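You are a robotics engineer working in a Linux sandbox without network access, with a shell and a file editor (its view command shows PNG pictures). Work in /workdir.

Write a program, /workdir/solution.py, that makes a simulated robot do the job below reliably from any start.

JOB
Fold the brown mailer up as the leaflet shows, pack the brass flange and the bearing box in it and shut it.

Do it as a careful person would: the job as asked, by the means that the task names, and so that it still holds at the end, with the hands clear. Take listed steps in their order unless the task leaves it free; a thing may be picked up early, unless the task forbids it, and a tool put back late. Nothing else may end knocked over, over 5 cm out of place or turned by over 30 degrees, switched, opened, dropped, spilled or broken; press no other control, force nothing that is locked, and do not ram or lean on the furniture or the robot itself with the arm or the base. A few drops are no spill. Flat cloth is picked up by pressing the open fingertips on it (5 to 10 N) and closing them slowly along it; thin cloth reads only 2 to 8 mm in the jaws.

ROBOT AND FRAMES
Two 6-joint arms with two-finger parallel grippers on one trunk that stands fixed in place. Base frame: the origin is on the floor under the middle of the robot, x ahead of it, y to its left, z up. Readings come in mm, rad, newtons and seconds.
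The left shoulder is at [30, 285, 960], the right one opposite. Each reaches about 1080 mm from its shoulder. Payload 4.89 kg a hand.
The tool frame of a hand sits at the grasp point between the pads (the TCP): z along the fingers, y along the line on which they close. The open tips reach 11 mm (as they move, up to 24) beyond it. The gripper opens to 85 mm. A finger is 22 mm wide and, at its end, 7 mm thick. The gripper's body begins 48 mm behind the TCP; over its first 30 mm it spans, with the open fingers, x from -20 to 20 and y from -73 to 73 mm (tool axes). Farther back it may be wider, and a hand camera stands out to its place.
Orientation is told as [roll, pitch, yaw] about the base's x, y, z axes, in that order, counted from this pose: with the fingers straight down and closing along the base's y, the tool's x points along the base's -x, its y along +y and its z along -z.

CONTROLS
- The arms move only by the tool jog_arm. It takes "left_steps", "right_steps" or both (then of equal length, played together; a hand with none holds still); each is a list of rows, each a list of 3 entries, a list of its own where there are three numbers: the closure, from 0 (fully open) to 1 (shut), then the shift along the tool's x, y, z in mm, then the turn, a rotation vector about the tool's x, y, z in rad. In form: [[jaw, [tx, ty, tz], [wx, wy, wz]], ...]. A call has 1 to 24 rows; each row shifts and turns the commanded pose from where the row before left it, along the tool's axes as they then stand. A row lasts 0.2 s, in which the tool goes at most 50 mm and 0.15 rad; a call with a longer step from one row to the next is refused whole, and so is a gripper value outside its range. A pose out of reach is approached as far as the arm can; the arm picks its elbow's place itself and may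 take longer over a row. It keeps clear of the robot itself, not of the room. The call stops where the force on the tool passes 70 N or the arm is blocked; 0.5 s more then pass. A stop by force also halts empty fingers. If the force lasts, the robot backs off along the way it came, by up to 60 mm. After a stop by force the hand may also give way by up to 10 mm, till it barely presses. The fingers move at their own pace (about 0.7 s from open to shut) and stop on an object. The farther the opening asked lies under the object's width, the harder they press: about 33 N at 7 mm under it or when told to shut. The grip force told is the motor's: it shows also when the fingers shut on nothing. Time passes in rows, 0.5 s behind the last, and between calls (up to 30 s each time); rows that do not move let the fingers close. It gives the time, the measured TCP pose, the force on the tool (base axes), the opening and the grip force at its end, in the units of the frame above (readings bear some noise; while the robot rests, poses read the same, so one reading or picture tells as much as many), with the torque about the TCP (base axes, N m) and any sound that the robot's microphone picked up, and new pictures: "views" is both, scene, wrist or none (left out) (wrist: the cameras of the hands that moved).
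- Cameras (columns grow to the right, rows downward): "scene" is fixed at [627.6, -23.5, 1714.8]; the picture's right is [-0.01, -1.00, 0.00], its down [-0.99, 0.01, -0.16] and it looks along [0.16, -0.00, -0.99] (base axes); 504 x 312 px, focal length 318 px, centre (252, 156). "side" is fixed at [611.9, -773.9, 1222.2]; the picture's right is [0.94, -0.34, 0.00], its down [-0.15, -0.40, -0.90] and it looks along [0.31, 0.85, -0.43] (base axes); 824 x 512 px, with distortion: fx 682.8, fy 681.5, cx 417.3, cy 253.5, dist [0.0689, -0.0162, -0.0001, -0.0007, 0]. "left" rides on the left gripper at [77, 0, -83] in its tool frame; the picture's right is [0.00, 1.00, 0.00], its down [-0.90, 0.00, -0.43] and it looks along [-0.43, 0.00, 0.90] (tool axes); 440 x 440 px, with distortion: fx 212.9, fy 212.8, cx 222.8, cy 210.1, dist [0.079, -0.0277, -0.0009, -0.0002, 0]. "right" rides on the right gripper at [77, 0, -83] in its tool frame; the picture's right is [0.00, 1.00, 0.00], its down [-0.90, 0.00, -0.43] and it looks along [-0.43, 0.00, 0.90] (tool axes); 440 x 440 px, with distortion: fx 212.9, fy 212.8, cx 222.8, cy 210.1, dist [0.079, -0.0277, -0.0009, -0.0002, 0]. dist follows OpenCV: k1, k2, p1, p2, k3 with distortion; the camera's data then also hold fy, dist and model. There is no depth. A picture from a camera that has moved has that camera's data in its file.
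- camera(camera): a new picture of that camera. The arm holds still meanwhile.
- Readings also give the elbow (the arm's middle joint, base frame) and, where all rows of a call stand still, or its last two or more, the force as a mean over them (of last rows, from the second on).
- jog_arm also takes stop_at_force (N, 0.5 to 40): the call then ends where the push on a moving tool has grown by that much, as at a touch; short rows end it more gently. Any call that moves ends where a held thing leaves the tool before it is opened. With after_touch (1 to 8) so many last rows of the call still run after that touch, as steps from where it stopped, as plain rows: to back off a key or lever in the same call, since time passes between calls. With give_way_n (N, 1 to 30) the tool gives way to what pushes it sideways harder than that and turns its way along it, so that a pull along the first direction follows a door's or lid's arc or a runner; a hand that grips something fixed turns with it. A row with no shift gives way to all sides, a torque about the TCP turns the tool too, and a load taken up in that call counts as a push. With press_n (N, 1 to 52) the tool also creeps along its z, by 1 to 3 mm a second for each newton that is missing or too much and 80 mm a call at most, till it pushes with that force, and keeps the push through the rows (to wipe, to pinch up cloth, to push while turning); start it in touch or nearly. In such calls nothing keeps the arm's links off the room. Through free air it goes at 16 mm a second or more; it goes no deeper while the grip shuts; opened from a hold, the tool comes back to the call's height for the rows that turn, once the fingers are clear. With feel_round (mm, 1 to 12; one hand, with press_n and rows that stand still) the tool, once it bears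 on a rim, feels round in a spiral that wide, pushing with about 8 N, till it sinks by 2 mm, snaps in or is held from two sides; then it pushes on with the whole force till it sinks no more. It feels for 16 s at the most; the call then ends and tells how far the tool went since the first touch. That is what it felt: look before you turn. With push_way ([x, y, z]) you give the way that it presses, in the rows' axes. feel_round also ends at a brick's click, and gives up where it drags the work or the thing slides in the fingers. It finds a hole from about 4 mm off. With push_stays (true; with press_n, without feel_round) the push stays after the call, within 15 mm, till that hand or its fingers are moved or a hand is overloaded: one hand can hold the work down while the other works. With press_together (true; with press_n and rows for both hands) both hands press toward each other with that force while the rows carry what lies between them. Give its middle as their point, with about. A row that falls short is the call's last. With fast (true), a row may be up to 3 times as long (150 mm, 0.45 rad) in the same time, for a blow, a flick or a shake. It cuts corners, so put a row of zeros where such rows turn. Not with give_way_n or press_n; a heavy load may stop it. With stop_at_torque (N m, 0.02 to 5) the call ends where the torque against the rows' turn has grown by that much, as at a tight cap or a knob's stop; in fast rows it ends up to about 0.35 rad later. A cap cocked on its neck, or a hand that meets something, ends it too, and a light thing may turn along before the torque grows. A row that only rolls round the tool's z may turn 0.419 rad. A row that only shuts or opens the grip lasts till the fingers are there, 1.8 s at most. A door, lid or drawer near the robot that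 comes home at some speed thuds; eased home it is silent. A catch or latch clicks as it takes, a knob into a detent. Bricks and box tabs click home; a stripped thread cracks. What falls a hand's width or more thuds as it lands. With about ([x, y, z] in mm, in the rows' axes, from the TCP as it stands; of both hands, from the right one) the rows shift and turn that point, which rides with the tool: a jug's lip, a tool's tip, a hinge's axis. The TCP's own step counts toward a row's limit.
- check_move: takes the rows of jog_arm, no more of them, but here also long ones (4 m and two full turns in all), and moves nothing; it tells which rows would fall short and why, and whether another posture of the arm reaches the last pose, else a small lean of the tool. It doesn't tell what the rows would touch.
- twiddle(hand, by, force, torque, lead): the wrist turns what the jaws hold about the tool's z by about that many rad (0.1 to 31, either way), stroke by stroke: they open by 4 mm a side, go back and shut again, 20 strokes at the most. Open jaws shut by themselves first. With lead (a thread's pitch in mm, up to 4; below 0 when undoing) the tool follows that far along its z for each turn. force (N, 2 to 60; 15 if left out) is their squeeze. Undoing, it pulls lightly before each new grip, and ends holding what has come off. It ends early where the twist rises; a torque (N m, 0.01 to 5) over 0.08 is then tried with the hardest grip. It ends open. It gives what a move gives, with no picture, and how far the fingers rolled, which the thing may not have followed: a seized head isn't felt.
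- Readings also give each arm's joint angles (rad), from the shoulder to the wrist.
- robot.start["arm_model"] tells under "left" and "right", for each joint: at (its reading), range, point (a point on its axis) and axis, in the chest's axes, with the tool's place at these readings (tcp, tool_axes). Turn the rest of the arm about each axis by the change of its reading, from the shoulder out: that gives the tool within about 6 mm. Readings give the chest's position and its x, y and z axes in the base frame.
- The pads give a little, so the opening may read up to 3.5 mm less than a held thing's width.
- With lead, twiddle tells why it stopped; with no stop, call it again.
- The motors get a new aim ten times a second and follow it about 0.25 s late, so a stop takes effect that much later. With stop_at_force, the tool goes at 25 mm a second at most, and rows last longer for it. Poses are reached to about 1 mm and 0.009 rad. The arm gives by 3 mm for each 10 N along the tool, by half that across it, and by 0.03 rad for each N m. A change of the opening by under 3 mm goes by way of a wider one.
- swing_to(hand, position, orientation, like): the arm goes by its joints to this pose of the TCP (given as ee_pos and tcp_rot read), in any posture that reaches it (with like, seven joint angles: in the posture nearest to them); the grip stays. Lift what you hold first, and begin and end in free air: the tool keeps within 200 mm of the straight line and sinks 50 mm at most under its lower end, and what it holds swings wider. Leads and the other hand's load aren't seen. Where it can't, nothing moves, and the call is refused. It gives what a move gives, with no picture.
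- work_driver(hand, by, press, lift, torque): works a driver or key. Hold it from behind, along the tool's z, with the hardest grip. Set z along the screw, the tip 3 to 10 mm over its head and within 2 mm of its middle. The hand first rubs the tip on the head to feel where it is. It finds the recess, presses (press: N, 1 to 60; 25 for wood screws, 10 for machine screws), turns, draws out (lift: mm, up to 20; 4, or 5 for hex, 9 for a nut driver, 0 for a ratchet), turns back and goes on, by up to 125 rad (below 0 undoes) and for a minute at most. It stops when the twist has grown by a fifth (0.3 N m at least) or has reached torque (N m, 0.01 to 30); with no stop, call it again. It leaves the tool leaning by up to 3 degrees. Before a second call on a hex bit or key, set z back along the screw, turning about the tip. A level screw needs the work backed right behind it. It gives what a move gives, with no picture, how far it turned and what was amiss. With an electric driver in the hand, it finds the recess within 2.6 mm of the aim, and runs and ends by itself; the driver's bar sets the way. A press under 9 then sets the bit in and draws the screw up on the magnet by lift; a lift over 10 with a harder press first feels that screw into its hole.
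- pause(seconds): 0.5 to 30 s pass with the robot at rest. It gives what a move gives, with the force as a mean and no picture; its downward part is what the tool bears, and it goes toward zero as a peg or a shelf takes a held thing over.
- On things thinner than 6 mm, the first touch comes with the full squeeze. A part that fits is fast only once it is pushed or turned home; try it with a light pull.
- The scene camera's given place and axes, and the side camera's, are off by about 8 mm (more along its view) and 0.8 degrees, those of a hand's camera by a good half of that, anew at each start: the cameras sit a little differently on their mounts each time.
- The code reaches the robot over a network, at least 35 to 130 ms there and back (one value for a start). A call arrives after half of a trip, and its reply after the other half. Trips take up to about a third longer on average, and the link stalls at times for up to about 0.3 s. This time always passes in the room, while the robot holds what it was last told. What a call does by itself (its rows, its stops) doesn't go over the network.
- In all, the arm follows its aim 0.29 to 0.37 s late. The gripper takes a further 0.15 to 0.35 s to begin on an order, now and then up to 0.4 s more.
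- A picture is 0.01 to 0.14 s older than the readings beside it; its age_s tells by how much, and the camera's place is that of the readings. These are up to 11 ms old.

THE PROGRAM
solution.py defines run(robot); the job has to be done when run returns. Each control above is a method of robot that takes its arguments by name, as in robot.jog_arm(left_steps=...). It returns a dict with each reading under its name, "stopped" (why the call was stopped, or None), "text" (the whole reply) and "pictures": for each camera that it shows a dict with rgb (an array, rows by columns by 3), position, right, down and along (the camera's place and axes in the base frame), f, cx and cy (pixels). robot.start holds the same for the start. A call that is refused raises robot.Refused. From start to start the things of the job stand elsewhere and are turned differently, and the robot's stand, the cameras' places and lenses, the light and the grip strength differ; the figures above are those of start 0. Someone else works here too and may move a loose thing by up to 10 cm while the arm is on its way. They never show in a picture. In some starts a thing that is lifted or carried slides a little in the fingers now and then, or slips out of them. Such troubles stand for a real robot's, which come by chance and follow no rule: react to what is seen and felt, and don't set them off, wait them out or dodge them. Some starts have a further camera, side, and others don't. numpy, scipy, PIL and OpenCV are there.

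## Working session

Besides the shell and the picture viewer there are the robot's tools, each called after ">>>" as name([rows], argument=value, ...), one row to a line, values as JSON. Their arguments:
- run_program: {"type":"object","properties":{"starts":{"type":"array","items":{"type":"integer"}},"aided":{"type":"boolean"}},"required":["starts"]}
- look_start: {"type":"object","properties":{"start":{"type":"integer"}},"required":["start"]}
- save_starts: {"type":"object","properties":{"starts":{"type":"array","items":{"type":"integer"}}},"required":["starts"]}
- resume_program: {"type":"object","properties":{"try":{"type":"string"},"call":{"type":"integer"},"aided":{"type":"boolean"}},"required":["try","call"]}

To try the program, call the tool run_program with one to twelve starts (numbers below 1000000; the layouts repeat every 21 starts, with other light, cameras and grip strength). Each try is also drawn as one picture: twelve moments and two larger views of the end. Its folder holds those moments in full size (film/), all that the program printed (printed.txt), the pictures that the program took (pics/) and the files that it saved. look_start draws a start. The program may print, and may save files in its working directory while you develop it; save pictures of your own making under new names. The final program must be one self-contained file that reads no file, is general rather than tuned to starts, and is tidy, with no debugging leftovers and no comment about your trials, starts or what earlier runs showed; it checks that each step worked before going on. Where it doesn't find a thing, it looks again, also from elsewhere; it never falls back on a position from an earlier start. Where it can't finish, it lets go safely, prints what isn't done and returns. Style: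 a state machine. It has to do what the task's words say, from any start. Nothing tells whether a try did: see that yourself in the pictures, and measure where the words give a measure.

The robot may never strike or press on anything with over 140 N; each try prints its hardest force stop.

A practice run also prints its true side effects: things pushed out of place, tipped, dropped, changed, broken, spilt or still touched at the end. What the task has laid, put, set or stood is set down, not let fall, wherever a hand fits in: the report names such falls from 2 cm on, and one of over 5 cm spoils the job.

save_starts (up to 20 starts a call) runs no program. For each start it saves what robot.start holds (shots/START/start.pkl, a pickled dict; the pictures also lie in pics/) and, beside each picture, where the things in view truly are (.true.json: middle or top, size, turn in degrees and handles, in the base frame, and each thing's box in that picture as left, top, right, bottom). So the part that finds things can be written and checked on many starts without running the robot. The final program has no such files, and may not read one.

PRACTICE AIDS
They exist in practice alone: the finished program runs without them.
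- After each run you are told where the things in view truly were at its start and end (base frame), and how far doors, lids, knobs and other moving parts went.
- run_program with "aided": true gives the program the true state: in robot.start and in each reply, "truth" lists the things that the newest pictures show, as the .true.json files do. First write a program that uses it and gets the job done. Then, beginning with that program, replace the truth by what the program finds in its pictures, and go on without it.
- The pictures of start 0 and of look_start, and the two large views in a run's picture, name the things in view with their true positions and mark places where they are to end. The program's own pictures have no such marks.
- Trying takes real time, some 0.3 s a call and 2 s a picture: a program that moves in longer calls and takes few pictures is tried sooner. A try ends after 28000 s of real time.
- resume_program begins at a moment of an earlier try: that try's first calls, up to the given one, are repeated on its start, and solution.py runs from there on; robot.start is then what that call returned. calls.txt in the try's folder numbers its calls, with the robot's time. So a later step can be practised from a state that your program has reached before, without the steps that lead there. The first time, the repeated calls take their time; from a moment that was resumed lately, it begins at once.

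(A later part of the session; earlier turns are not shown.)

```bash
cd /workdir && cat build.sh && wc -l dev/p*.py dev/hooks.py && cat dev/p1_core.py
```

```text
#!/bin/bash
# build.sh [final | extra python line]
cd /workdir
cat dev/p1_core.py dev/p2_vision.py dev/p3_steps.py dev/p4_job.py > solution.py
[ "$1" = final ] && exit
cat dev/hooks.py >> solution.py; echo "$1" >> solution.py
python3 -c "import solution"
  220 dev/p1_core.py
  299 dev/p2_vision.py
  441 dev/p3_steps.py
  287 dev/p4_job.py
   70 dev/hooks.py
 1317 total
"""Folds the brown mailer, packs the bearing box and the brass flange in it and shuts it.

The flat blank is dragged till it overhangs the table's edge, so that a fingertip can get under its walls.
The hand cameras, calibrated on the blank, tell the mailer's place and folds between the steps.
Lengths are in mm, angles in degrees and forces in N.
"""
import math
import re
from collections import Counter, namedtuple

import cv2
import numpy as np
from scipy.spatial.transform import Rotation

HANDS = ('left', 'right')
SIDE = {'left': 1, 'right': -1}          # sign of base y on each hand's side
TABLE = 740.0                            # height of the table top
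DOWN = np.diag([-1.0, 1.0, -1.0])        # tool axes with the fingers straight down
UP = np.array([0.0, 0.0, 1.0])

Pose = namedtuple('Pose', 'p R jaw')


class Trouble(Exception):
    """A step went wrong; the hands draw back and its state begins anew."""


# ---------------------------------------------------------------- geometry

def vec(*a):
    return np.array(a, float)


def unit(v):
    return np.asarray(v, float) / np.linalg.norm(v)


def sin(deg):
    return math.sin(math.radians(deg))


def cos(deg):
    return math.cos(math.radians(deg))


def wrap(deg, period=360.0):
    return (deg + period / 2) % period - period / 2


def turn(axis, deg):
    return cv2.Rodrigues(unit(axis) * math.radians(deg))[0]


def axes(z, x):
    """Tool axes with the fingers along z and the camera as near to x as can be."""
    z = unit(z)
    x = unit(np.asarray(x, float) - z * np.dot(x, z))
    return np.stack([x, np.cross(z, x), z], 1)


def jaw_for(gap):
    return float(np.clip(1 - gap / 85, 0, 1))


def tip_length(gap):
    """How far the fingertips reach beyond the TCP at this opening."""
    return math.sqrt(57.15 ** 2 - (gap / 2 - 5.44) ** 2) - 32.56


def tip_pose(tip, R, gap=0.0):
    """The pose that puts the middle between the fingertips at tip."""
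    return Pose(np.asarray(tip, float) - R[:, 2] * tip_length(gap), R, jaw_for(gap))


def shifted(pose, by):
    return pose._replace(p=pose.p + by)


def backed(pose, mm):
    return shifted(pose, -mm * pose.R[:, 2])


def raised(pose, mm):
    return shifted(pose, mm * UP)


def opened(pose, gap):
    return pose._replace(jaw=jaw_for(gap))


class Frame:
    """A place on the table top: origin and turn about the vertical."""

    def __init__(self, x, y, yaw):
        self.origin, self.yaw, self.Q = vec(x, y, TABLE), wrap(yaw), turn(UP, yaw)

    def point(self, *p):
        return self.origin + self.Q @ vec(*p)

    def local(self, p):
        return (np.asarray(p, float) - self.origin) @ self.Q

    def pose(self, tip, z, x, gap=0.0):
        return tip_pose(self.point(*tip), self.Q @ axes(z, x), gap)

    def hand_at(self, *p):
        """The hand on whose side of the frame's origin this point lies."""
        return 'left' if (self.Q @ vec(*p))[1] > 0 else 'right'


# ---------------------------------------------------------------- the arms

def in_reach(hand, tip, z, spare=0.0):
    """Whether the wrist can stand behind these fingertip places, with the fingers along z."""
    wrist = np.asarray(tip) - 266 * unit(z) - (60, 420 * SIDE[hand], 960)
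    return np.hypot(np.hypot(wrist[..., 0], wrist[..., 1]) - 106, wrist[..., 2]) < 808 - spare


def standby(hand):
    return Pose(vec(520, 330 * SIDE[hand], 960), DOWN, 1.0)


class Arms:
    """Moves the hands along lists of poses and keeps track of their commanded poses."""

    def __init__(self, robot):
        self.robot, self.reply = robot, robot.start
        self.aim = {h: self.measured(h) for h in HANDS}
        self.clicks = 0

    def measured(self, hand):
        R = Rotation.from_euler('xyz', self.reply[hand + '_tcp_rot']).as_matrix() @ DOWN
        return Pose(vec(*self.reply[hand + '_ee_pos']), R, jaw_for(self.gap(hand)))

    def gap(self, hand):
        return float(self.reply[hand + '_grip_width'])

    def force(self, hand):
        return vec(*self.reply.get(hand + '_mean force', self.reply[hand + '_contact_force']))

    def call(self, control, **arguments):
        try:
            self.reply = getattr(self.robot, control)(**arguments)
        except self.robot.Refused as refusal:
            raise Trouble(str(refusal))
        self.clicks += sum(line.count('click') for line in self.reply['text'].splitlines() if 'heard' in line)
        return self.reply['stopped']

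    def pause(self, seconds):
        self.call('pause', seconds=seconds)

    def swing(self, hand, pose):
        """Goes through free air by the joints; this also sets the commanded pose exactly."""
        rpy = Rotation.from_matrix(pose.R @ DOWN.T).as_euler('xyz')
        why = self.call('swing_to', hand=hand, position=pose.p.tolist(), orientation=rpy.tolist(),
                        like=self.reply[hand + '_joint angles'])
        self.aim[hand] = (self.measured(hand) if why else pose)._replace(jaw=self.aim[hand].jaw)
        if why:
            raise Trouble(why)

    def _rows(self, paths, step, twist):
        """Cuts the paths into poses one row apart, the hands in step with each other."""
        rows = {h: [] for h in paths}
        last = {h: self.aim[h] for h in paths}
        for goals in zip(*paths.values()):
            goals = dict(zip(paths, goals))
            spin = {h: Rotation.from_matrix(last[h].R.T @ g.R).as_rotvec() for h, g in goals.items()}
            n = max(max(np.linalg.norm(g.p - last[h].p) / step, np.linalg.norm(spin[h]) / twist)
                    for h, g in goals.items())
            n = max(1, math.ceil(n - 1e-6))
            for h, g in goals.items():
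                for k in np.arange(1, n + 1) / n:
                    rows[h].append(Pose(last[h].p + (g.p - last[h].p) * k,
                                        last[h].R @ cv2.Rodrigues(spin[h] * k)[0], g.jaw))
            last = goals
        return rows

    def move(self, paths, step=45.0, twist=0.14, rest=0, loaded=False, **options):
        """paths: hand -> list of poses. Returns True if a force limit in options ended the move.

        Card that leaves the jaws stops a call too; unless the hand is loaded, the move then goes on.
        """
        rows = self._rows(paths, step, twist)
        rows = {h: rows[h] + rows[h][-1:] * rest for h in rows}
        restarts = 0
        while any(rows.values()):
            steps = {h + '_steps': [[b.jaw, (a.R.T @ (b.p - a.p)).tolist(),
                                     Rotation.from_matrix(a.R.T @ b.R).as_rotvec().tolist()]
                                    for a, b in zip([self.aim[h]] + rows[h], rows[h][:24])] for h in rows}
            why = self.call('jog_arm', views='none', **steps, **options)
            if not why:
                self.aim.update({h: rows[h][:24][-1] for h in rows})
                rows = {h: rows[h][24:] for h in rows}
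                continue
            row = re.search(r'row (\d+)', why)
            row = min(int(row.group(1)) if row else 1, len(next(iter(rows.values())))) - 1
            self.aim.update({h: self.measured(h)._replace(jaw=rows[h][row].jaw) for h in rows})
            if 'as was asked' in why:
                return True
            restarts += 1
            if loaded or 'left the tool' not in why or restarts > 3:
                raise Trouble(why)
            rows = self._rows({h: rows[h][row:] for h in rows}, step, twist)
        return False

    def go(self, hand, *poses, **options):
        return self.move({hand: list(poses)}, **options)

    def grip(self, hand, gap, rest=2):
        self.go(hand, opened(self.aim[hand], gap), rest=rest)

    def set_out(self, hand, pose):
        """Sets the jaws as the pose has them and swings there."""
        if abs(self.aim[hand].jaw - pose.jaw) > 0.01:
            self.go(hand, self.aim[hand]._replace(jaw=pose.jaw))
        self.swing(hand, pose)

    def stand_by(self, *hands):
        for hand in hands:
            self.swing(hand, standby(hand))
```

```bash
cd /workdir && cat dev/p2_vision.py
```

```text
# ---------------------------------------------------------------- the mailer's shape
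# In the mailer's frame X runs to the right and Y toward the lid. "end" is a sign of X, "wall" a sign of Y.

CARD = 3.0
HINGE_Y, HINGE_Z, WALL_HEIGHT = 54.1, 1.5, 59.0
SIDE_X, EAR_X, WING_X, LID_LENGTH = 88.2, 84.8, 77.0, 104.5
MIDDLE = vec(0, 50, 0)                   # middle of the flat blank
BLANK_RADIUS = 233.0

Panel = namedtuple('Panel', 'parent hinge axis corners points outward')


def make_panel(parent, hinge, away, corners):
    """A panel of the flat blank that reaches from its crease in the direction away."""
    corners = np.array([(x, y, HINGE_Z) for x, y in corners], float)
    points, outward = [], []
    for a, b in zip(corners, np.roll(corners, -1, 0)):
        count = int(np.linalg.norm(b - a) / 6)
        points += [a + (b - a) * (k + 0.5) / count for k in range(count)]
        outward += [np.cross(unit(b - a), UP)] * count
    sense = np.sign(cv2.contourArea(corners[:, :2].astype(np.float32), True))
    return Panel(parent, vec(*hinge, HINGE_Z), np.cross(vec(*away, 0), UP), corners, np.array(points), sense * np.array(outward))


def make_panels():
    def across_x(*half):
        return list(half) + [(-x, y) for x, y in half[::-1]]

    def across_y(end, *half):
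        return [(end * x, y) for x, y in half] + [(end * x, -y) for x, y in half[::-1]]
    panels = {
        'floor': make_panel(None, (0, 0), (0, 1), across_x((88.2, -54.1), (88.2, 54.1))),
        ('wall', -1): make_panel('floor', (0, -HINGE_Y), (0, -1),
                                 across_x((3, -103.5), (8, -107), (10, -113.1), (85, -113.1), (85, -54.1))),
        ('wall', 1): make_panel('floor', (0, HINGE_Y), (0, 1), across_x((85, 54.1), (85, 113.1))),
        'lid': make_panel(('wall', 1), (0, 113.1), (0, 1), across_x((77, 113.1), (77, 217.6))),
        'tuck': make_panel('lid', (0, 217.6), (0, 1), across_x((75, 217.6), (75, 250), (70, 263), (57, 270)))}
    for end in (-1, 1):
        for wall in (-1, 1):
            panels['ear', wall, end] = make_panel(('wall', wall), (end * EAR_X, 0), (end, 0), [
                (end * x, wall * y) for x, y in ((85, 111), (109, 109.5), (134.5, 95.5), (134.5, 61.5), (131, 57.3), (85, 57))])
        panels['wing', end] = make_panel('lid', (end * WING_X, 0), (end, 0), [
            (end * (WING_X + d), 113.1 + s) for s, d in ((3, 0), (7, 15), (16, 29), (30, 41), (47, 49), (82, 49), (100, 0))])
        panels['outer', end] = make_panel('floor', (end * SIDE_X, 0), (end, 0), across_y(end, (88.2, 55.5), (147.2, 55.5)))
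        panels['top', end] = make_panel(('outer', end), (end * 147.2, 0), (end, 0), across_y(end, (147.2, 55), (154, 55)))
        panels['inner', end] = make_panel(('top', end), (end * 154, 0), (end, 0), across_y(
            end, (154, 52), (211, 48.5), (211, 37), (214, 36), (214, 20.5), (211, 19.5)))
    return panels


PANELS = make_panels()


class Mailer(Frame):
    """The mailer's place, and how far each panel is folded (degrees)."""

    def __init__(self, x, y, yaw, folds=None):
        super().__init__(x, y, yaw)
        self.folds = {name: 0.0 for name in PANELS} | (folds or {})

    def changed(self, folds=None, by=(0, 0, 0)):
        return Mailer(self.origin[0] + by[0], self.origin[1] + by[1], self.yaw + by[2], self.folds | (folds or {}))

    def placed_panels(self):
        """Each panel with the turn and shift that take it from the flat blank to the base frame."""
        places = {None: (self.Q, self.origin)}
        for name, panel in PANELS.items():
            R, t = places[panel.parent]
            fold = turn(panel.axis, self.folds[name])
            places[name] = R @ fold, t + R @ (panel.hinge - fold @ panel.hinge)
            yield (panel, *places[name])

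    def faces(self):
        return [(panel.corners + z * UP) @ R.T + t for panel, R, t in self.placed_panels() for z in (-CARD / 2, 0, CARD / 2)]

    def rim(self):
        """Points along all panels' edges, with the directions out of the panel and off its face."""
        parts = [(panel.points @ R.T + t, panel.outward @ R.T, np.tile(R[:, 2], (len(panel.points), 1)))
                 for panel, R, t in self.placed_panels()]
        return [np.concatenate(part) for part in zip(*parts)]


# ---------------------------------------------------------------- pictures

def sample(image, uv):
    uv = np.asarray(uv, np.float32)
    return cv2.remap(image, uv[..., 0], uv[..., 1], cv2.INTER_LINEAR)


class Plan:
    """A patch of a level plane cut into square cells; rows run along base x, columns along base y."""

    def __init__(self, middle, reach, cell, height):
        self.cell = cell
        x, y = (m + cell * np.arange(-int(r / cell), int(r / cell) + 1) for m, r in zip(middle, reach))
        self.points = np.stack(np.meshgrid(x, y, [TABLE + height], indexing='ij'), -1)[:, :, 0]


class View:
    """A picture freed of distortion, with its colours taken relative to the table's grey."""

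    def __init__(self, name, picture, errors, fingertip=None):
        self.name, self.errors = name, errors
        self.position = vec(*picture['position'])
        self.axes = np.array([picture[k] for k in ('right', 'down', 'along')], float)
        self.focal, self.centre = vec(picture['f'], picture.get('fy', picture['f'])), vec(picture['cx'], picture['cy'])
        lens = np.array([[self.focal[0], 0, self.centre[0]], [0, self.focal[1], self.centre[1]], [0, 0, 1]])
        dist = np.asarray(picture.get('dist', np.zeros(5)), float)
        rgb = cv2.undistort(np.asarray(picture['rgb'], np.float32), lens, dist)
        self.valid = cv2.erode((cv2.undistort(np.ones(rgb.shape[:2], np.float32), lens, dist) > 0.99).astype(np.float32), None)
        if fingertip is not None:
            self.valid[int(self.project(fingertip)[1]) - 6:] = 0
        darkest = rgb.min(2) * self.valid
        white = np.median(rgb[darkest >= np.percentile(darkest[self.valid > 0], 90)], 0)
        r, g, b = cv2.split(cv2.GaussianBlur(rgb / white, None, 0.7))
        self.light, self.tan = (r + g + b) / 3, r - b
        self.warm, self.yellow = (r - b) / (r + g + b + 0.15), (2 * g - r - b) / (r + g + b + 0.15)
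        self.card = np.clip((self.warm - 0.07) / 0.04, -1, 1) * self.valid

    def project(self, points, error=None):
        """error: how far the camera is from where it is said to be (mm, then degrees, in its own axes)."""
        error = self.errors[self.name] if error is None else error
        seen = ((points - self.position) @ self.axes.T - error[:3]) @ cv2.Rodrigues(np.radians(error[3:]))[0]
        return seen[..., :2] / np.maximum(seen[..., 2:], 1) * self.focal + self.centre

    def from_above(self, image, plan):
        return sample(image * self.valid, self.project(plan.points))

    def silhouette(self, mailer, zoom=1):
        mask = np.zeros(np.multiply(self.valid.shape, zoom), np.uint8)
        for face in mailer.faces():
            corners = (np.clip(self.project(face), -2000, 2000) + 0.5) * zoom - 0.5
            cv2.fillPoly(mask, [np.round(16 * corners).astype(np.int32)], 1, shift=4)
        return mask

    def match_outline(self, mailer, reach):
        """Pairs the rim points on the mailer's outline with the nearest card edges within reach (px).

        Returns their indices, the face they lie on, the outline's normals, the edges' places, and which were found.
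        """
        points, outward, off = mailer.rim()
        uv = self.project(points)
        along = self.project(points + np.cross(outward, off)) - uv
        normal = along[:, ::-1] * (1, -1) / (np.linalg.norm(along, axis=1, keepdims=True) + 1e-9)
        normal *= np.sign(np.sum(normal * (self.project(points + outward) - uv), 1))[:, None]
        face = np.sign(np.sum(normal * (self.project(points + off) - uv), 1))[:, None] * CARD / 2
        uv = self.project(points + face * off)
        probes = uv[:, None] + normal[:, None] * vec(-3, -1.5, 1, 2.5, 4)[:, None]
        covered = sample(self.silhouette(mailer, 2).astype(np.float32), 2 * probes + 0.5) > 0.5
        index = np.flatnonzero((covered == (1, 1, 0, 0, 0)).all(1) & (sample(self.valid, probes) > 0.99).all(1))
        if not len(index):
            return index, face[index], normal[index], uv[index], np.zeros(0, bool)
        face, normal, uv = face[index], normal[index], uv[index]
        steps = np.arange(-reach, reach + 0.1, 0.25)

        def profile(image, shift):
            return sample(image, uv[:, None] + normal[:, None] * (steps + shift)[:, None])
        fall = profile(self.tan, -1) - profile(self.tan, 1)
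        edge = (fall >= np.roll(fall, 1, 1)) & (fall >= np.roll(fall, -1, 1)) & (fall > 0.02)
        edge &= (profile(self.card, -2.5) > 0) & (profile(self.card, 2.5) < 0)
        edge[:, [0, -1]] = False
        best = np.argmax(edge * fall / (1 + (steps / reach) ** 2), 1)
        return index, face, normal, uv + normal * steps[best, None], edge.any(1)


def fit_mailer(views, mailer, free=(), calibrate=False, reaches=(12, 8, 5, 3, 3)):
    """Fits the mailer's place, the folds in free and, if asked, the cameras' errors to the card's outline.

    Returns the mailer and the share of its outline that the pictures bear out.
    """
    errors = views[0].errors
    cameras = sorted({view.name for view in views}) if calibrate else []
    spread = np.concatenate([[50, 50, 20], [4] * len(free)]
                            + [np.repeat((3, 0.3), 3) * (2 if name == 'scene' else 1) for name in cameras])
    first = np.concatenate([[0, 0, 0], [mailer.folds[name] for name in free]] + [np.zeros(6) for _ in cameras])
    x = first.copy()

    def unpack(x):
        return (mailer.changed(dict(zip(free, x[3:])), x[:3]),
                errors | dict(zip(cameras, x[3 + len(free):].reshape(-1, 6))))

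    def misses(x):
        shape, error = unpack(x)
        points, _, off = shape.rim()
        return np.concatenate([np.sum(normal * (view.project(points[i] + face * off[i], error[view.name]) - edge), 1)
                               for view, (i, face, normal, edge, _) in zip(views, matches)])
    for reach in reaches:
        matches = [view.match_outline(unpack(x)[0], reach) for view in views]
        found = np.concatenate([match[4] for match in matches])
        if found.sum() < 30:
            return mailer, 0.0
        miss = misses(x)
        slope = np.stack([(misses(x + 0.05 * e) - miss) / 0.05 for e in np.eye(len(x))], 1)
        step = np.zeros(len(x))
        for _ in range(6):
            weight = found / (1 + ((miss + slope @ step) / (reach / 5)) ** 2)
            step = -np.linalg.solve(slope.T * weight @ slope + np.diag(spread ** -2.0),
                                    slope.T * weight @ miss + (x - first) / spread ** 2)
        x += step
        errors.update(unpack(x)[1])
    return unpack(x)[0], float(np.mean(found & (np.abs(misses(x)) < 1.5)))


def search_mailer(views, mailer, reach, turns):
    """Coarse search: slides the mailer's silhouette over the table, up to reach (x, y) away, at each of the turns."""
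    wide, near = (Plan(mailer.origin[:2], np.add(r, 400), 4, CARD) for r in (reach, (0, 0)))
    cards = [view.from_above(view.card, wide) for view in views]
    best = -np.inf, mailer
    for angle in turns:
        score = 0
        for view, card in zip(views, cards):
            inside = sample(view.silhouette(mailer.changed(by=(0, 0, angle))).astype(np.float32), view.project(near.points))
            score = score + cv2.matchTemplate(card, 2 * inside - cv2.dilate(inside, None, iterations=6), cv2.TM_CCORR)
        shift = (np.unravel_index(np.argmax(score), score.shape) - (np.array(score.shape) - 1) / 2) * wide.cell
        if score.max() > best[0]:
            best = score.max(), mailer.changed(by=(*shift, angle))
    return best[1]


def likeliest(views, shapes):
    """Of these mailers, the one that covers most card and least else; the first one wins a near tie."""
    scores = [sum(np.sum(view.card * view.silhouette(shape)) for view in views) for shape in shapes]
    return shapes[int(np.argmax(scores)) if max(scores) > scores[0] + 40 else 0]


Item = namedtuple('Item', 'name width height')
BEARING_BOX, FLANGE = Item('bearing box', 56, 18), Item('brass flange', 54, 10)


def find_item(views, item, middle, reach, floor=0.0):
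    """The blue or brass patch of the item's size within reach (x, y) of middle, or None."""
    plan = Plan(middle, reach, 1.0, floor + item.height / 2)
    best, place = 30, None
    for view in views:
        colour = -0.07 - view.warm if item is BEARING_BOX else view.yellow - 0.045
        mask = cv2.morphologyEx((view.from_above(colour, plan) > 0).astype(np.uint8), cv2.MORPH_OPEN, np.ones((2, 2)))
        mask = cv2.morphologyEx(mask, cv2.MORPH_CLOSE, cv2.getStructuringElement(cv2.MORPH_ELLIPSE, (25, 25)))
        for contour in cv2.findContours(mask, cv2.RETR_EXTERNAL, cv2.CHAIN_APPROX_SIMPLE)[0]:
            centre, sides, angle = cv2.minAreaRect(contour)
            misfit = np.abs(np.subtract(sides, item.width + 2)).sum()
            if misfit < best and cv2.contourArea(contour) > 0.6 * sides[0] * sides[1]:
                best, place = misfit, Frame(*(plan.points[0, 0, :2] + centre[::-1]), -angle)
    return place


def find_table_edge(views, x, reach):
    """Base x of the table's front edge, where the dark floor ends: the sharpest rise in brightness near x."""
    plan = Plan((x, 30), (reach, 380), 1.0, 0)
    rise = 0
    for view in views:
        light, bare = view.from_above(view.light, plan), view.from_above(view.card, plan) < -0.99
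        rise = rise + np.sum((light[6:] - light[:-6]) * (bare[6:] & bare[:-6]), 1)
    return float(plan.points[3 + np.argmax(rise), 0, 0])


def find_bare_table(views, plan):
    """The cells of the plan in which a picture shows the table's plain grey."""
    bare = np.zeros(plan.points.shape[:2], np.uint8)
    for view in views:
        plain = cv2.morphologyEx(view.light, cv2.MORPH_GRADIENT, np.ones((3, 3))) < 0.07
        bare |= view.from_above(plain & (view.light > 0.68) & (np.abs(view.warm) < 0.035), plan) > 0.99
    return bare


def look_pose(target, z, x=(-1, 0, 0), distance=330.0):
    """A pose from which the hand's camera has the target in the middle of what the fingers leave free."""
    R = axes(z, x)
    return Pose(target - distance * R[:, 2] + (0.12 * (distance + 83) - 77) * R[:, 0], R, 1.0)


class Eyes:
    """Takes the pictures and keeps the cameras' errors."""

    def __init__(self, arms):
        self.arms = arms
        self.errors = {name: np.zeros(6) for name in ('scene', *HANDS)}

    def take(self, camera):
        self.arms.call('camera', camera=camera)
        fingertip = backed(self.arms.measured(camera), -tip_length(0)).p if camera in HANDS else None
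        return View(camera, self.arms.reply['pictures'][camera], self.errors, fingertip)

    def overhead(self):
        """The scene camera's picture, with the arms drawn out of it."""
        for hand in HANDS:
            self.arms.swing(hand, Pose(vec(330, 500 * SIDE[hand], 1000), DOWN, 1.0))
        return [self.take('scene')]

    def from_both_sides(self, target, rounds=((0, 330),)):
        """Pictures from both hands, a pair for each roll of the wrists and distance in rounds."""
        views = []
        for roll, distance in rounds:
            for hand in HANDS:
                z = (0.45, -0.5 * SIDE[hand], -1)
                self.arms.swing(hand, look_pose(target, z, turn(z, roll) @ (-1, 0, 0), distance))
            views += [self.take(hand) for hand in HANDS]
        return views
```

```bash
cd /workdir && cat dev/p3_steps.py
```

```text
# ---------------------------------------------------------------- touching the mailer

TIP_HULL = np.array([(sx * x, sy * y, z) for sx in (-1, 1) for sy in (-1, 1)
                     for x, y, z in ((7, 7, 0), (10, 8, -1.2), (11, 13, -6))], float)


def touching(box, point, outward, z, x):
    """The shut fingertip laid against the face of a panel whose middle plane passes through point."""
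    stand_off = CARD / 2 + np.max(TIP_HULL @ axes(z, x).T @ -outward)
    return box.pose(point + stand_off * outward, z, x)


def on_wall(box, wall, angle, x, r, z, cam):
    """The fingertip on the outside of the front or back wall, r from its crease, when it stands at this angle."""
    along, outward = vec(0, wall * cos(angle), sin(angle)), vec(0, wall * sin(angle), -cos(angle))
    return touching(box, vec(x, wall * HINGE_Y, HINGE_Z) + r * along, outward, z, cam)


def sweep(first, last, pitch=8):
    return np.linspace(first, last, int(abs(last - first) / pitch) + 2)


def hold_down(arms, hand, box, spot, z, cam, way):
    """Presses the card on the table with the shut fingertip, which comes by the points in way. Returns the way."""
    way = [box.pose(p, z, cam) for p in way] + [raised(touching(box, vec(*spot, HINGE_Z), UP, z, cam), 8)]
    arms.set_out(hand, way[0])
    arms.go(hand, *way)
    arms.go(hand, backed(raised(way[-1], -18), -2), step=5, rest=1)
    if arms.force(hand)[2] < 8:
        raise Trouble('the holding finger does not bear on the card')
    arms.go(hand, shifted(arms.aim[hand], 0.2 * arms.force(hand) * (1, 1, 0)), rest=1)
    return way


def hold_floor(arms, box, end):
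    """Holds the mailer down with the hand that is not at this end."""
    return hold_down(arms, box.hand_at(-end, 0, 0), box, (-27 * end, 4), (end * sin(8), sin(8), -1),
                     (-end * cos(50), -sin(50), 0), [(-70 * end, -40, 170), (-34 * end, -4, 70)])


def release(arms, hand, way):
    arms.go(hand, way[-1], step=7)
    arms.go(hand, *way[::-1])


def dive_under(arms, hand, beside, under):
    """Lowers the fingertip past the table's edge beside a panel, and brings it under the panel."""
    arms.go(hand, raised(beside, 52))
    if arms.go(hand, beside, step=5, stop_at_force=12):
        raise Trouble('the finger met the table')
    arms.go(hand, under, step=20)


def move_mailer(arms, box, goal):
    """Pinches the front wall from above and slides the mailer to the goal."""
    hand = box.hand_at(0, -1, 0) if abs(box.Q[0, 0]) > 0.5 else 'right'
    cam = (-SIDE[hand], 0, 0)

    def grip(frame, gap, lift=0):
        return opened(frame.pose((0, -HINGE_Y, 28 + lift), -UP, cam), gap)
    arms.set_out(hand, grip(box, 40, 130))
    arms.go(hand, grip(box, 40), step=25)
    arms.grip(hand, 0)
    if not 1.5 < arms.gap(hand) < 6:
        raise Trouble('the front wall is not in the jaws')
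    spin = wrap(goal.yaw - box.yaw)
    way = [Frame(*(box.origin + (goal.origin - box.origin) * k)[:2], box.yaw + spin * k) for k in np.linspace(0, 1, 16)]
    arms.go(hand, *[grip(frame, 0, 2) for frame in way], grip(goal, 0), rest=1)
    arms.grip(hand, 28)
    arms.go(hand, grip(goal, 28, 130), step=30)
    arms.stand_by(hand)


# ---------------------------------------------------------------- dragging the flat blank

def find_press_spots():
    """Points of the blank that lie well inside its outline."""
    mask = np.zeros((500, 500), np.uint8)
    for panel in PANELS.values():
        cv2.fillPoly(mask, [np.round(panel.corners[:, :2] + (250, 180)).astype(np.int32)], 1)
    depth = cv2.distanceTransform(cv2.morphologyEx(mask, cv2.MORPH_CLOSE, np.ones((5, 5))), cv2.DIST_L2, 5)
    return np.array([(10 * column - 250, 10 * row - 180, 0) for row, column in np.argwhere(depth[::10, ::10] >= 22)], float)


PRESS_SPOTS = find_press_spots()
DRAG_LEAN = {h: vec(0.3, -0.2 * SIDE[h], -1) for h in HANDS}


def plan_drag(box, shift, spin, edge):
    """Two fingertip paths, as far apart as can be, that shift and turn the blank so. They overshoot, as fingers slip."""
    tips = np.stack([box.point(*MIDDLE) + shift * (0.5 + k / 0.8)
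                     + (PRESS_SPOTS - MIDDLE) @ turn(UP, box.yaw + spin * (0.5 + k / 0.78)).T
                     for k in np.linspace(-0.5, 0.5, 7)], 1)
    on_table = (tips[..., 0] > edge + 20).all(1)
    left, right = (tips[on_table & in_reach(h, tips + 80 * UP, DRAG_LEAN[h], 30).all(1)] for h in HANDS)
    if not len(left) or not len(right):
        return 0, None
    between = left[:, None, [0, -1]] - right[None, :, [0, -1]]
    span = np.linalg.norm(between[:, :, 0], axis=-1)
    span[(between[..., 1] < np.maximum(130, 0.9 * np.abs(between[..., 0]))).any(-1)] = 0
    i, j = np.unravel_index(np.argmax(span), span.shape)
    return span[i, j], {'left': left[i], 'right': right[j]}


def drag_blank(arms, box, goal, edge):
    """One stroke of two fingertips pressed on the blank, toward the goal. Returns where the blank should then be."""
    spin, target = wrap(goal.yaw - box.yaw), goal.point(*MIDDLE)
    if abs(spin) > 12:
        target[0] = edge + 105
    shift = target - box.point(*MIDDLE)
    shift *= 90 / max(np.linalg.norm(shift), 90)
    spin = float(np.clip(spin, -46, 46))
    for share, least_span in ((1, 260), (0.6, 240), (0.3, 200), (0, 130)):
        span, path = plan_drag(box, shift, spin * share, edge)
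        if span >= least_span:
            break
    else:
        raise Trouble('the blank is out of reach')

    def both(points, **options):
        arms.move({h: [tip_pose(path[h][k] + height * UP, axes(DRAG_LEAN[h], (-1, 0, 0))) for k, height in points]
                   for h in HANDS}, **options)
    both([(0, 80), (0, 16)])
    both([(0, -3)], step=7)
    both([(k, -3) for k in range(1, 7)], step=20)
    both([(-1, 16), (-1, 80)])
    turned = box.changed(by=(0, 0, spin * share))
    return turned.changed(by=box.point(*MIDDLE) + shift - turned.point(*MIDDLE))


# ---------------------------------------------------------------- walls and ears
# A crease keeps about 0.6 of its bend, so each panel is bent well past upright and held there.

def raise_wall(arms, box, wall):
    """Folds up the front or back wall, whose near end lies beyond the table's edge."""
    end = -1 if box.Q[0, 0] > 0 else 1
    worker, holder = box.hand_at(0, wall, 0), box.hand_at(0, -wall, 0)
    z, cam = (-0.15 * end, -wall * sin(48), -cos(48)), (end, 0, 0)
    slant = (0, sin(50), -cos(50))
    if wall > 0:
        hold = hold_down(arms, holder, box, (-5 * end, -26), slant, cam, [(-5 * end, -110, 100), (-5 * end, -45, 30)])
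        length, x, lift_at, r = 216, 60 * end, 196, 46
    else:
        hold = hold_down(arms, holder, box, (-35 * end, 24), (0, sin(14), -cos(14)), (0, -1, 0),
                         [(230 * end, 150, 170), (230 * end, -20, 130), (-35 * end, -10, 90), (-35 * end, 18, 30)])
        length, x, lift_at, r = WALL_HEIGHT, 64 * end, 44, 44

    def arc(first, last, r, x):
        return [on_wall(box, wall, angle, x, r, z, cam) for angle in sweep(first, last)]
    beside, under = (box.pose((x, wall * (HINGE_Y + length + y), -36), z, cam) for y in (18, -15))
    arms.set_out(worker, raised(beside, 180))
    dive_under(arms, worker, beside, under)
    arms.go(worker, *arc(0, 88, lift_at, x), *arc(90, 90, r, x), step=20)
    first = 90
    if wall > 0:
        # The lid comes down where the holding finger is, so that finger moves to the far front ear half way.
        first = 45
        arms.go(worker, *arc(90, 128, r, x), *arc(128, first, r, x), *arc(first, first, r, -62 * end))
        x = -62 * end
        release(arms, holder, hold)
        hold = hold_down(arms, holder, box, (-104 * end, -94), slant, cam, [(-104 * end, -140, 70)])
    arms.go(worker, *arc(first, 163, r, x), rest=2)
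    arms.pause(6)
    back = arc(163, 75, r, x)
    arms.go(worker, *back, backed(back[-1], 30), raised(backed(back[-1], 130), 20), step=25)
    release(arms, holder, hold)
    arms.stand_by(worker, holder)


def fold_ears(arms, box, end):
    """Folds in the two ears at one end."""
    worker, holder = box.hand_at(end, 0, 0), box.hand_at(-end, 0, 0)
    hold = hold_floor(arms, box, end)
    z, cam = (-end * sin(55), 0, -cos(55)), (0, -1, 0)
    for wall in (1, -1):
        def at(angle):
            along, outward = vec(end * cos(angle), -wall * sin(angle), 0), vec(end * sin(angle), wall * cos(angle), 0)
            return touching(box, vec(end * EAR_X, wall * (HINGE_Y + 2), 22) + 31 * along, outward, z, cam)
        outside = shifted(at(-42), box.Q @ vec(end * 55, wall * 5, 8))
        if wall > 0:
            arms.set_out(worker, raised(backed(outside, 40), 110))
        arms.go(worker, backed(outside, 30), outside, at(-42), step=30)
        arms.go(worker, *[at(angle) for angle in sweep(-30, 146, 13)], rest=2)
        arms.pause(5)
        arms.go(worker, *[at(angle) for angle in sweep(146, 65, 17)], backed(at(65), 75), step=30)
    arms.go(worker, raised(arms.aim[worker], 100))
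    release(arms, holder, hold)
    arms.stand_by(worker, holder)


def true_up_walls(arms, box, end):
    """Pushes the front and back walls upright: leaning out, they lift the ears into the side wall's way."""
    worker = box.hand_at(end, 0, 0)
    for wall in (-1, 1):
        def at(angle):
            return on_wall(box, wall, angle, 70 * end, 36, (-end * sin(55), -0.35 * wall, -cos(55)), (0, -1, 0))
        if wall < 0:
            arms.set_out(worker, raised(backed(at(62), 120), 60))
        arms.go(worker, backed(at(62), 110), at(62), step=30)
        arms.go(worker, at(80), at(88), at(94), step=6, rest=2)
        arms.go(worker, at(65), step=10)
        arms.go(worker, backed(at(65), 110), step=30)


def fold_side(arms, box, end, true_up):
    """Raises the side wall at one end and rolls its inner half over, till its tabs are in their slots."""
    worker, holder = box.hand_at(end, 0, 0), box.hand_at(-end, 0, 0)
    hold = hold_floor(arms, box, end)
    z, cam = (-end * sin(48), 0.15, -cos(48)), (0, -1, 0)

    def at(angle, r, y=-37):
        along, outward = vec(end * cos(angle), 0, sin(angle)), vec(end * sin(angle), 0, -cos(angle))
        return touching(box, vec(end * SIDE_X, y, HINGE_Z) + r * along, outward, z, cam)

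    def astride(tilt, x, height, gap):
        """The open jaws over the wall, the outer fingertip at (x, height)."""
        inward = vec(-end * cos(tilt), 0, sin(tilt))
        return box.pose(vec(end * x, -3, height) + inward * gap / 2, (-end * sin(tilt), 0.08, -cos(tilt)), cam, gap)

    def on_top(height):
        return box.pose((end * EAR_X, 0, height), (0, 0.08, -1), cam)
    beside, under = (box.pose((end * x, -37, -36), z, cam) for x in (232, 197))
    if true_up:
        true_up_walls(arms, box, end)
        arms.go(worker, raised(beside, 130))
    else:
        arms.set_out(worker, raised(beside, 180))
    dive_under(arms, worker, beside, under)
    arms.go(worker, *[at(angle, 105 - angle / 6) for angle in range(0, 61, 10)], at(72, 88, -18), at(72, 78, -3), step=20)
    arms.grip(worker, 52)
    roll = (60, 104, 54), (60, 90, 52), (45, 90, 48), (30, 90, 42), (18, 90, 35), (8, 90, 28)
    arms.go(worker, *[astride(*point, 52) for point in roll], step=10, twist=0.08)
    for point in (6, 90, 22, 40), (3, 90, 14, 28), (0, 91, 11, 28):
        arms.go(worker, astride(*point), step=10, twist=0.08, rest=2)
    for x, height, gap in (81, 12, 18), (EAR_X, 14, 4), (EAR_X, 11, 9), (EAR_X, 9, 12):
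        arms.go(worker, astride(0, x + gap / 2, height, gap), step=10, twist=0.08, rest=4)
    arms.go(worker, astride(0, 98, 12, 26), rest=2)
    arms.go(worker, astride(0, 98, 80, 26), step=25)
    arms.go(worker, on_top(80), rest=2)
    arms.go(worker, on_top(67), on_top(51), step=5, rest=2)
    arms.go(worker, on_top(70), step=7)
    arms.go(worker, on_top(170))
    release(arms, holder, hold)
    arms.stand_by(worker, holder)


# ---------------------------------------------------------------- carrying the items

Grip = namedtuple('Grip', 'open shut width height pitches')
GRIPS = {BEARING_BOX: Grip(80, 45, 56, 6.5, (15, 22, 30)),        # by its sides
         FLANGE: Grip(50, 22, 32, 9.5, (4, 7, 10))}               # by its hub, the fingertips on the disc
CARRY = 36                                                        # height of the fingertips over the table


class Load:
    """One item in one hand. The jaws close along the X of the frames given, and the fingers lean toward their Y."""

    def __init__(self, arms, hand, item, place):
        self.arms, self.hand, self.item, self.grip = arms, hand, item, GRIPS[item]
        away = math.degrees(math.atan2(place.origin[1] - 420 * SIDE[hand], place.origin[0] - 60)) - 90
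        self.place = Frame(*place.origin[:2], away + (wrap(place.yaw - away, 90) if item is BEARING_BOX else 0))
        for pitch in self.grip.pitches:
            self.z = vec(0, sin(pitch), -cos(pitch))
            if in_reach(hand, self.place.point(0, 0, 60), self.place.Q @ self.z):
                return
        raise Trouble(f'the {item.name} is out of reach')

    def at(self, frame, x, y, height, gap=None):
        pose = frame.pose((x, y, height), self.z, (0, -1, 0), self.grip.width)
        return opened(pose, self.grip.shut if gap is None else gap)

    def check(self):
        if abs(self.arms.gap(self.hand) - self.grip.width) > 5:
            raise Trouble(f'the {self.item.name} is not in the jaws')

    def pick_up(self):
        def over(height):
            return self.at(self.place, 0, 0, height, self.grip.open)
        self.arms.go(self.hand, over(60), over(26), step=30)
        touched = self.arms.go(self.hand, over(self.grip.height - 5 * (self.item is FLANGE)), step=4, stop_at_force=5)
        if touched and self.arms.aim[self.hand].p[2] > over(self.grip.height + 3).p[2]:
            raise Trouble(f'a finger came down on the {self.item.name}')
        self.arms.go(self.hand, over(self.grip.height))
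        self.arms.grip(self.hand, self.grip.shut, 3)
        self.check()
        self.carry(self.at(self.place, 0, 0, CARRY), step=15)

    def carry(self, *poses, step=30):
        self.arms.go(self.hand, *poses, step=step, twist=0.1, loaded=True)
        self.check()

    def set_down(self, frame, x, y, floor):
        height = self.grip.height + floor
        self.carry(self.at(frame, x, y, height + 14), step=20)
        if not self.arms.go(self.hand, self.at(frame, x, y, height - 7), step=3, stop_at_force=4, loaded=True):
            raise Trouble(f'nothing bears the {self.item.name}')
        self.arms.grip(self.hand, self.grip.width + 7, 3)
        self.arms.go(self.hand, self.at(frame, x, y, 70, self.grip.width + 7), step=20)


def leave_box(arms, hand, box):
    """Draws a hand up out of the box, clear of the upright lid."""
    up = shifted(arms.aim[hand], box.Q @ vec(0, -35, 60))
    arms.go(hand, up, shifted(up, box.Q @ vec(-90 * SIDE[hand], -60, 60)), step=30)
    arms.stand_by(hand)


def push_along(arms, hand, box, item, place, goal_x):
    """Slides an item along the box's floor with the shut fingertip."""
    x, y, _ = place
    way = np.sign(goal_x - x)
    reach = 7 + item.width / 2

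    def at(x, height, y=min(y, 6)):
        return box.pose((x, y, height), (0, sin(15), -cos(15)), (0, -1, 0))
    first = float(np.clip(x - way * (reach + 9), -48, 48))
    arms.set_out(hand, at(-90 * SIDE[hand], 190, -95))
    arms.go(hand, at(first, 130, -35), at(first, 70), at(first, 34), step=30)
    if arms.go(hand, at(first, 9), step=5, stop_at_force=6):
        raise Trouble(f'there is no room beside the {item.name}')
    arms.go(hand, at(goal_x - way * reach, 9), step=5)
    arms.go(hand, at(goal_x - way * (reach + 6), 9), at(goal_x - way * (reach + 6), 70), step=20)
    leave_box(arms, hand, box)


# ---------------------------------------------------------------- the lid

class Lid:
    """The lid's plane at an angle from the box's Y: s runs from its crease to the tuck, n toward its inside."""

    def __init__(self, box, angle=None):
        wall = box.folds['wall', 1]
        self.angle = wall + box.folds['lid'] if angle is None else angle
        self.hinge = vec(0, HINGE_Y + WALL_HEIGHT * cos(wall), HINGE_Z + WALL_HEIGHT * sin(wall))
        self.s, self.n = vec(0, cos(self.angle), sin(self.angle)), vec(0, -sin(self.angle), cos(self.angle))

    def point(self, x, s, n=0.0):
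        return self.hinge + vec(x, 0, 0) + s * self.s + n * self.n


def fold_wings(arms, box):
    """Folds both wings at once, so that the forces on the lid cancel: turns them in a pinch, then squeezes them flat."""
    lid = Lid(box)
    ends = {box.hand_at(end, 0, 0): end for end in (-1, 1)}

    def both(make, *points, **options):
        arms.move({h: [make(end, *point) for point in points] for h, end in ends.items()}, **options)

    def pinch(end, fold, gap, back=0):
        out = vec(end * cos(fold), 0, 0) + sin(fold) * lid.n
        pose = box.pose(lid.point(end * WING_X, 56) + 20 * out, -cos(40) * lid.s - sin(40) * out, out)
        return opened(backed(pose, back), gap)

    def astride(end, x, gap, behind=4.5):
        tip = lid.point(end * x, 40 + 0.4 * x, gap / 2 - behind)
        return box.pose(tip, -cos(55) * lid.s - vec(end * sin(55), 0, 0), (end, 0, 0), gap)
    for hand, end in ends.items():
        arms.set_out(hand, pinch(end, box.folds['wing', end], 30, 110))
    arms.move({h: [pinch(end, box.folds['wing', end], 30)] for h, end in ends.items()}, step=25)
    arms.move({h: [opened(arms.aim[h], 0)] for h in HANDS}, rest=2)
    if not all(1.5 < arms.gap(h) < 6 for h in HANDS):
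        raise Trouble('a wing is not in the jaws')
    both(pinch, *[(fold, 0) for fold in sweep(max(box.folds['wing', end] for end in (-1, 1)), 92)], rest=2)
    both(pinch, (80, 0), (70, 0), (60, 0), (60, 24), rest=2)
    both(pinch, (60, 24, 80), step=25)
    both(astride, (165, 30))
    both(astride, (125, 30), (55, 30), step=12, rest=1)
    for point in (52, 22, 3), (52, 15, 3), (52, 10.5, 1.5), (52, 30):
        both(astride, point, rest=3)
    both(astride, (120, 30), (170, 30), step=15)
    arms.stand_by(*HANDS)


def brace_back_wall(arms, box):
    """Sets the left fingertip behind the back wall, so that the mailer cannot slide away. Returns its way."""
    z = (sin(58) * cos(22), -sin(58) * sin(22), -cos(58))
    stop, behind = (on_wall(box, 1, box.folds['wall', 1] - slack, -30, 50, z, (0, -1, 0)) for slack in (0, 11))
    way = [backed(behind, 130), behind, stop]
    arms.set_out('left', way[0])
    arms.go('left', behind, step=30)
    arms.go('left', stop, step=5)
    return way


def crease_lid(arms, box):
    """Pinches the tuck and bends its crease, then the lid's. A push along the lid keeps the mailer on the table."""
    def pinch(angle, fold, gap=0, back=0, push=0):
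        lid = Lid(box, angle)
        out = cos(fold) * lid.s + sin(fold) * lid.n
        return opened(backed(box.pose(lid.point(0, LID_LENGTH - push) + 14 * out, -out, (1, 0, 0)), back), gap)
    angle, fold = Lid(box).angle, box.folds['tuck']
    arms.go('right', raised(arms.aim['right'], 60))
    arms.set_out('right', pinch(angle, fold, 34, 56))
    arms.go('right', pinch(angle, fold, 34), step=20)
    arms.grip('right', 0)
    if not 1.5 < arms.gap('right') < 6:
        raise Trouble('the tuck is not in the jaws')
    arms.go('right', *[pinch(angle + (86 - angle) * k, fold + (96 - fold) * k, push=2.5) for k in np.linspace(0, 1, 14)], rest=2)
    arms.go('right', *[pinch(angle, 182 - angle, push=2) for angle in sweep(92, 128, 7)], rest=2)
    arms.go('right', *[pinch(angle, 53) for angle in (121, 114, 108)], pinch(108, 53, 24), rest=2)
    arms.go('right', pinch(108, 53, 24, 60), step=20)


def shut_lid(arms, box):
    """Takes lid and tuck between the open jaws, leads the tuck in behind the front wall and presses the lid home."""
    def on_lid(angle, below, gap, lean=None, clear=0):
        """The far fingertip on the lid, this far below the tuck's crease; the fingers lean so from the lid."""
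        lid = Lid(box, angle)
        lean = angle - 90 if lean is None else lean
        across = cos(lean) * lid.n + sin(lean) * lid.s
        tip = lid.point(0, LID_LENGTH - below, -CARD / 2 - clear) + across * gap / 2
        return box.pose(tip, sin(lean) * lid.n - cos(lean) * lid.s, (1, 0, 0), gap)

    def astride(angle, below, fold, along):
        """Also the near fingertip on the tuck, this far along it."""
        ds = below + along * cos(fold) + CARD / 2 * sin(fold)
        dn = along * sin(fold) + CARD / 2 * (1 - cos(fold))
        return on_lid(angle, below, math.hypot(ds, dn), math.degrees(math.atan2(ds, dn)))
    first = on_lid(100, 16, 78, clear=4)
    arms.go('right', raised(first, 70))
    arms.go('right', first, step=20)
    arms.go('right', *[on_lid(angle, 16, 78, 1.25 * (angle - 90)) for angle in sweep(104, 140)], step=15, rest=1)
    arms.go('right', on_lid(140, 16, 56, 62), step=4, rest=2)
    for point in (20, 60, 42), (22, 80, 39), (24, 96, 36), (26, 110, 32):
        arms.go('right', astride(140, *point), step=6, twist=0.06, rest=1)
        if np.linalg.norm(arms.force('right')) > 14:
            raise Trouble('the lid is caught in the jaws')
    down = [astride(*point)._replace(jaw=arms.aim['right'].jaw)
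            for point in ((146, 27, 110, 31.2), (151, 29, 110, 29.5), (158, 31, 108, 26))]
    arms.go('right', *down, step=5, twist=0.06, rest=1)
    if np.linalg.norm(arms.force('right')) > 14:
        raise Trouble('the tuck or a wing bears on a wall')
    arms.go('right', on_lid(159, 28, 44, 56), on_lid(160, 16, 50), step=8, twist=0.06, rest=2)
    arms.go('right', *[on_lid(angle, 16, 50) for angle in (165, 170, 176)], step=8)
    arms.go('right', on_lid(180, 16, 50), on_lid(184, 16, 50), step=3)
    arms.pause(5)
    arms.go('right', raised(arms.aim['right'], 15), step=3)
    arms.go('right', raised(arms.aim['right'], 100))
    arms.stand_by('right')
```

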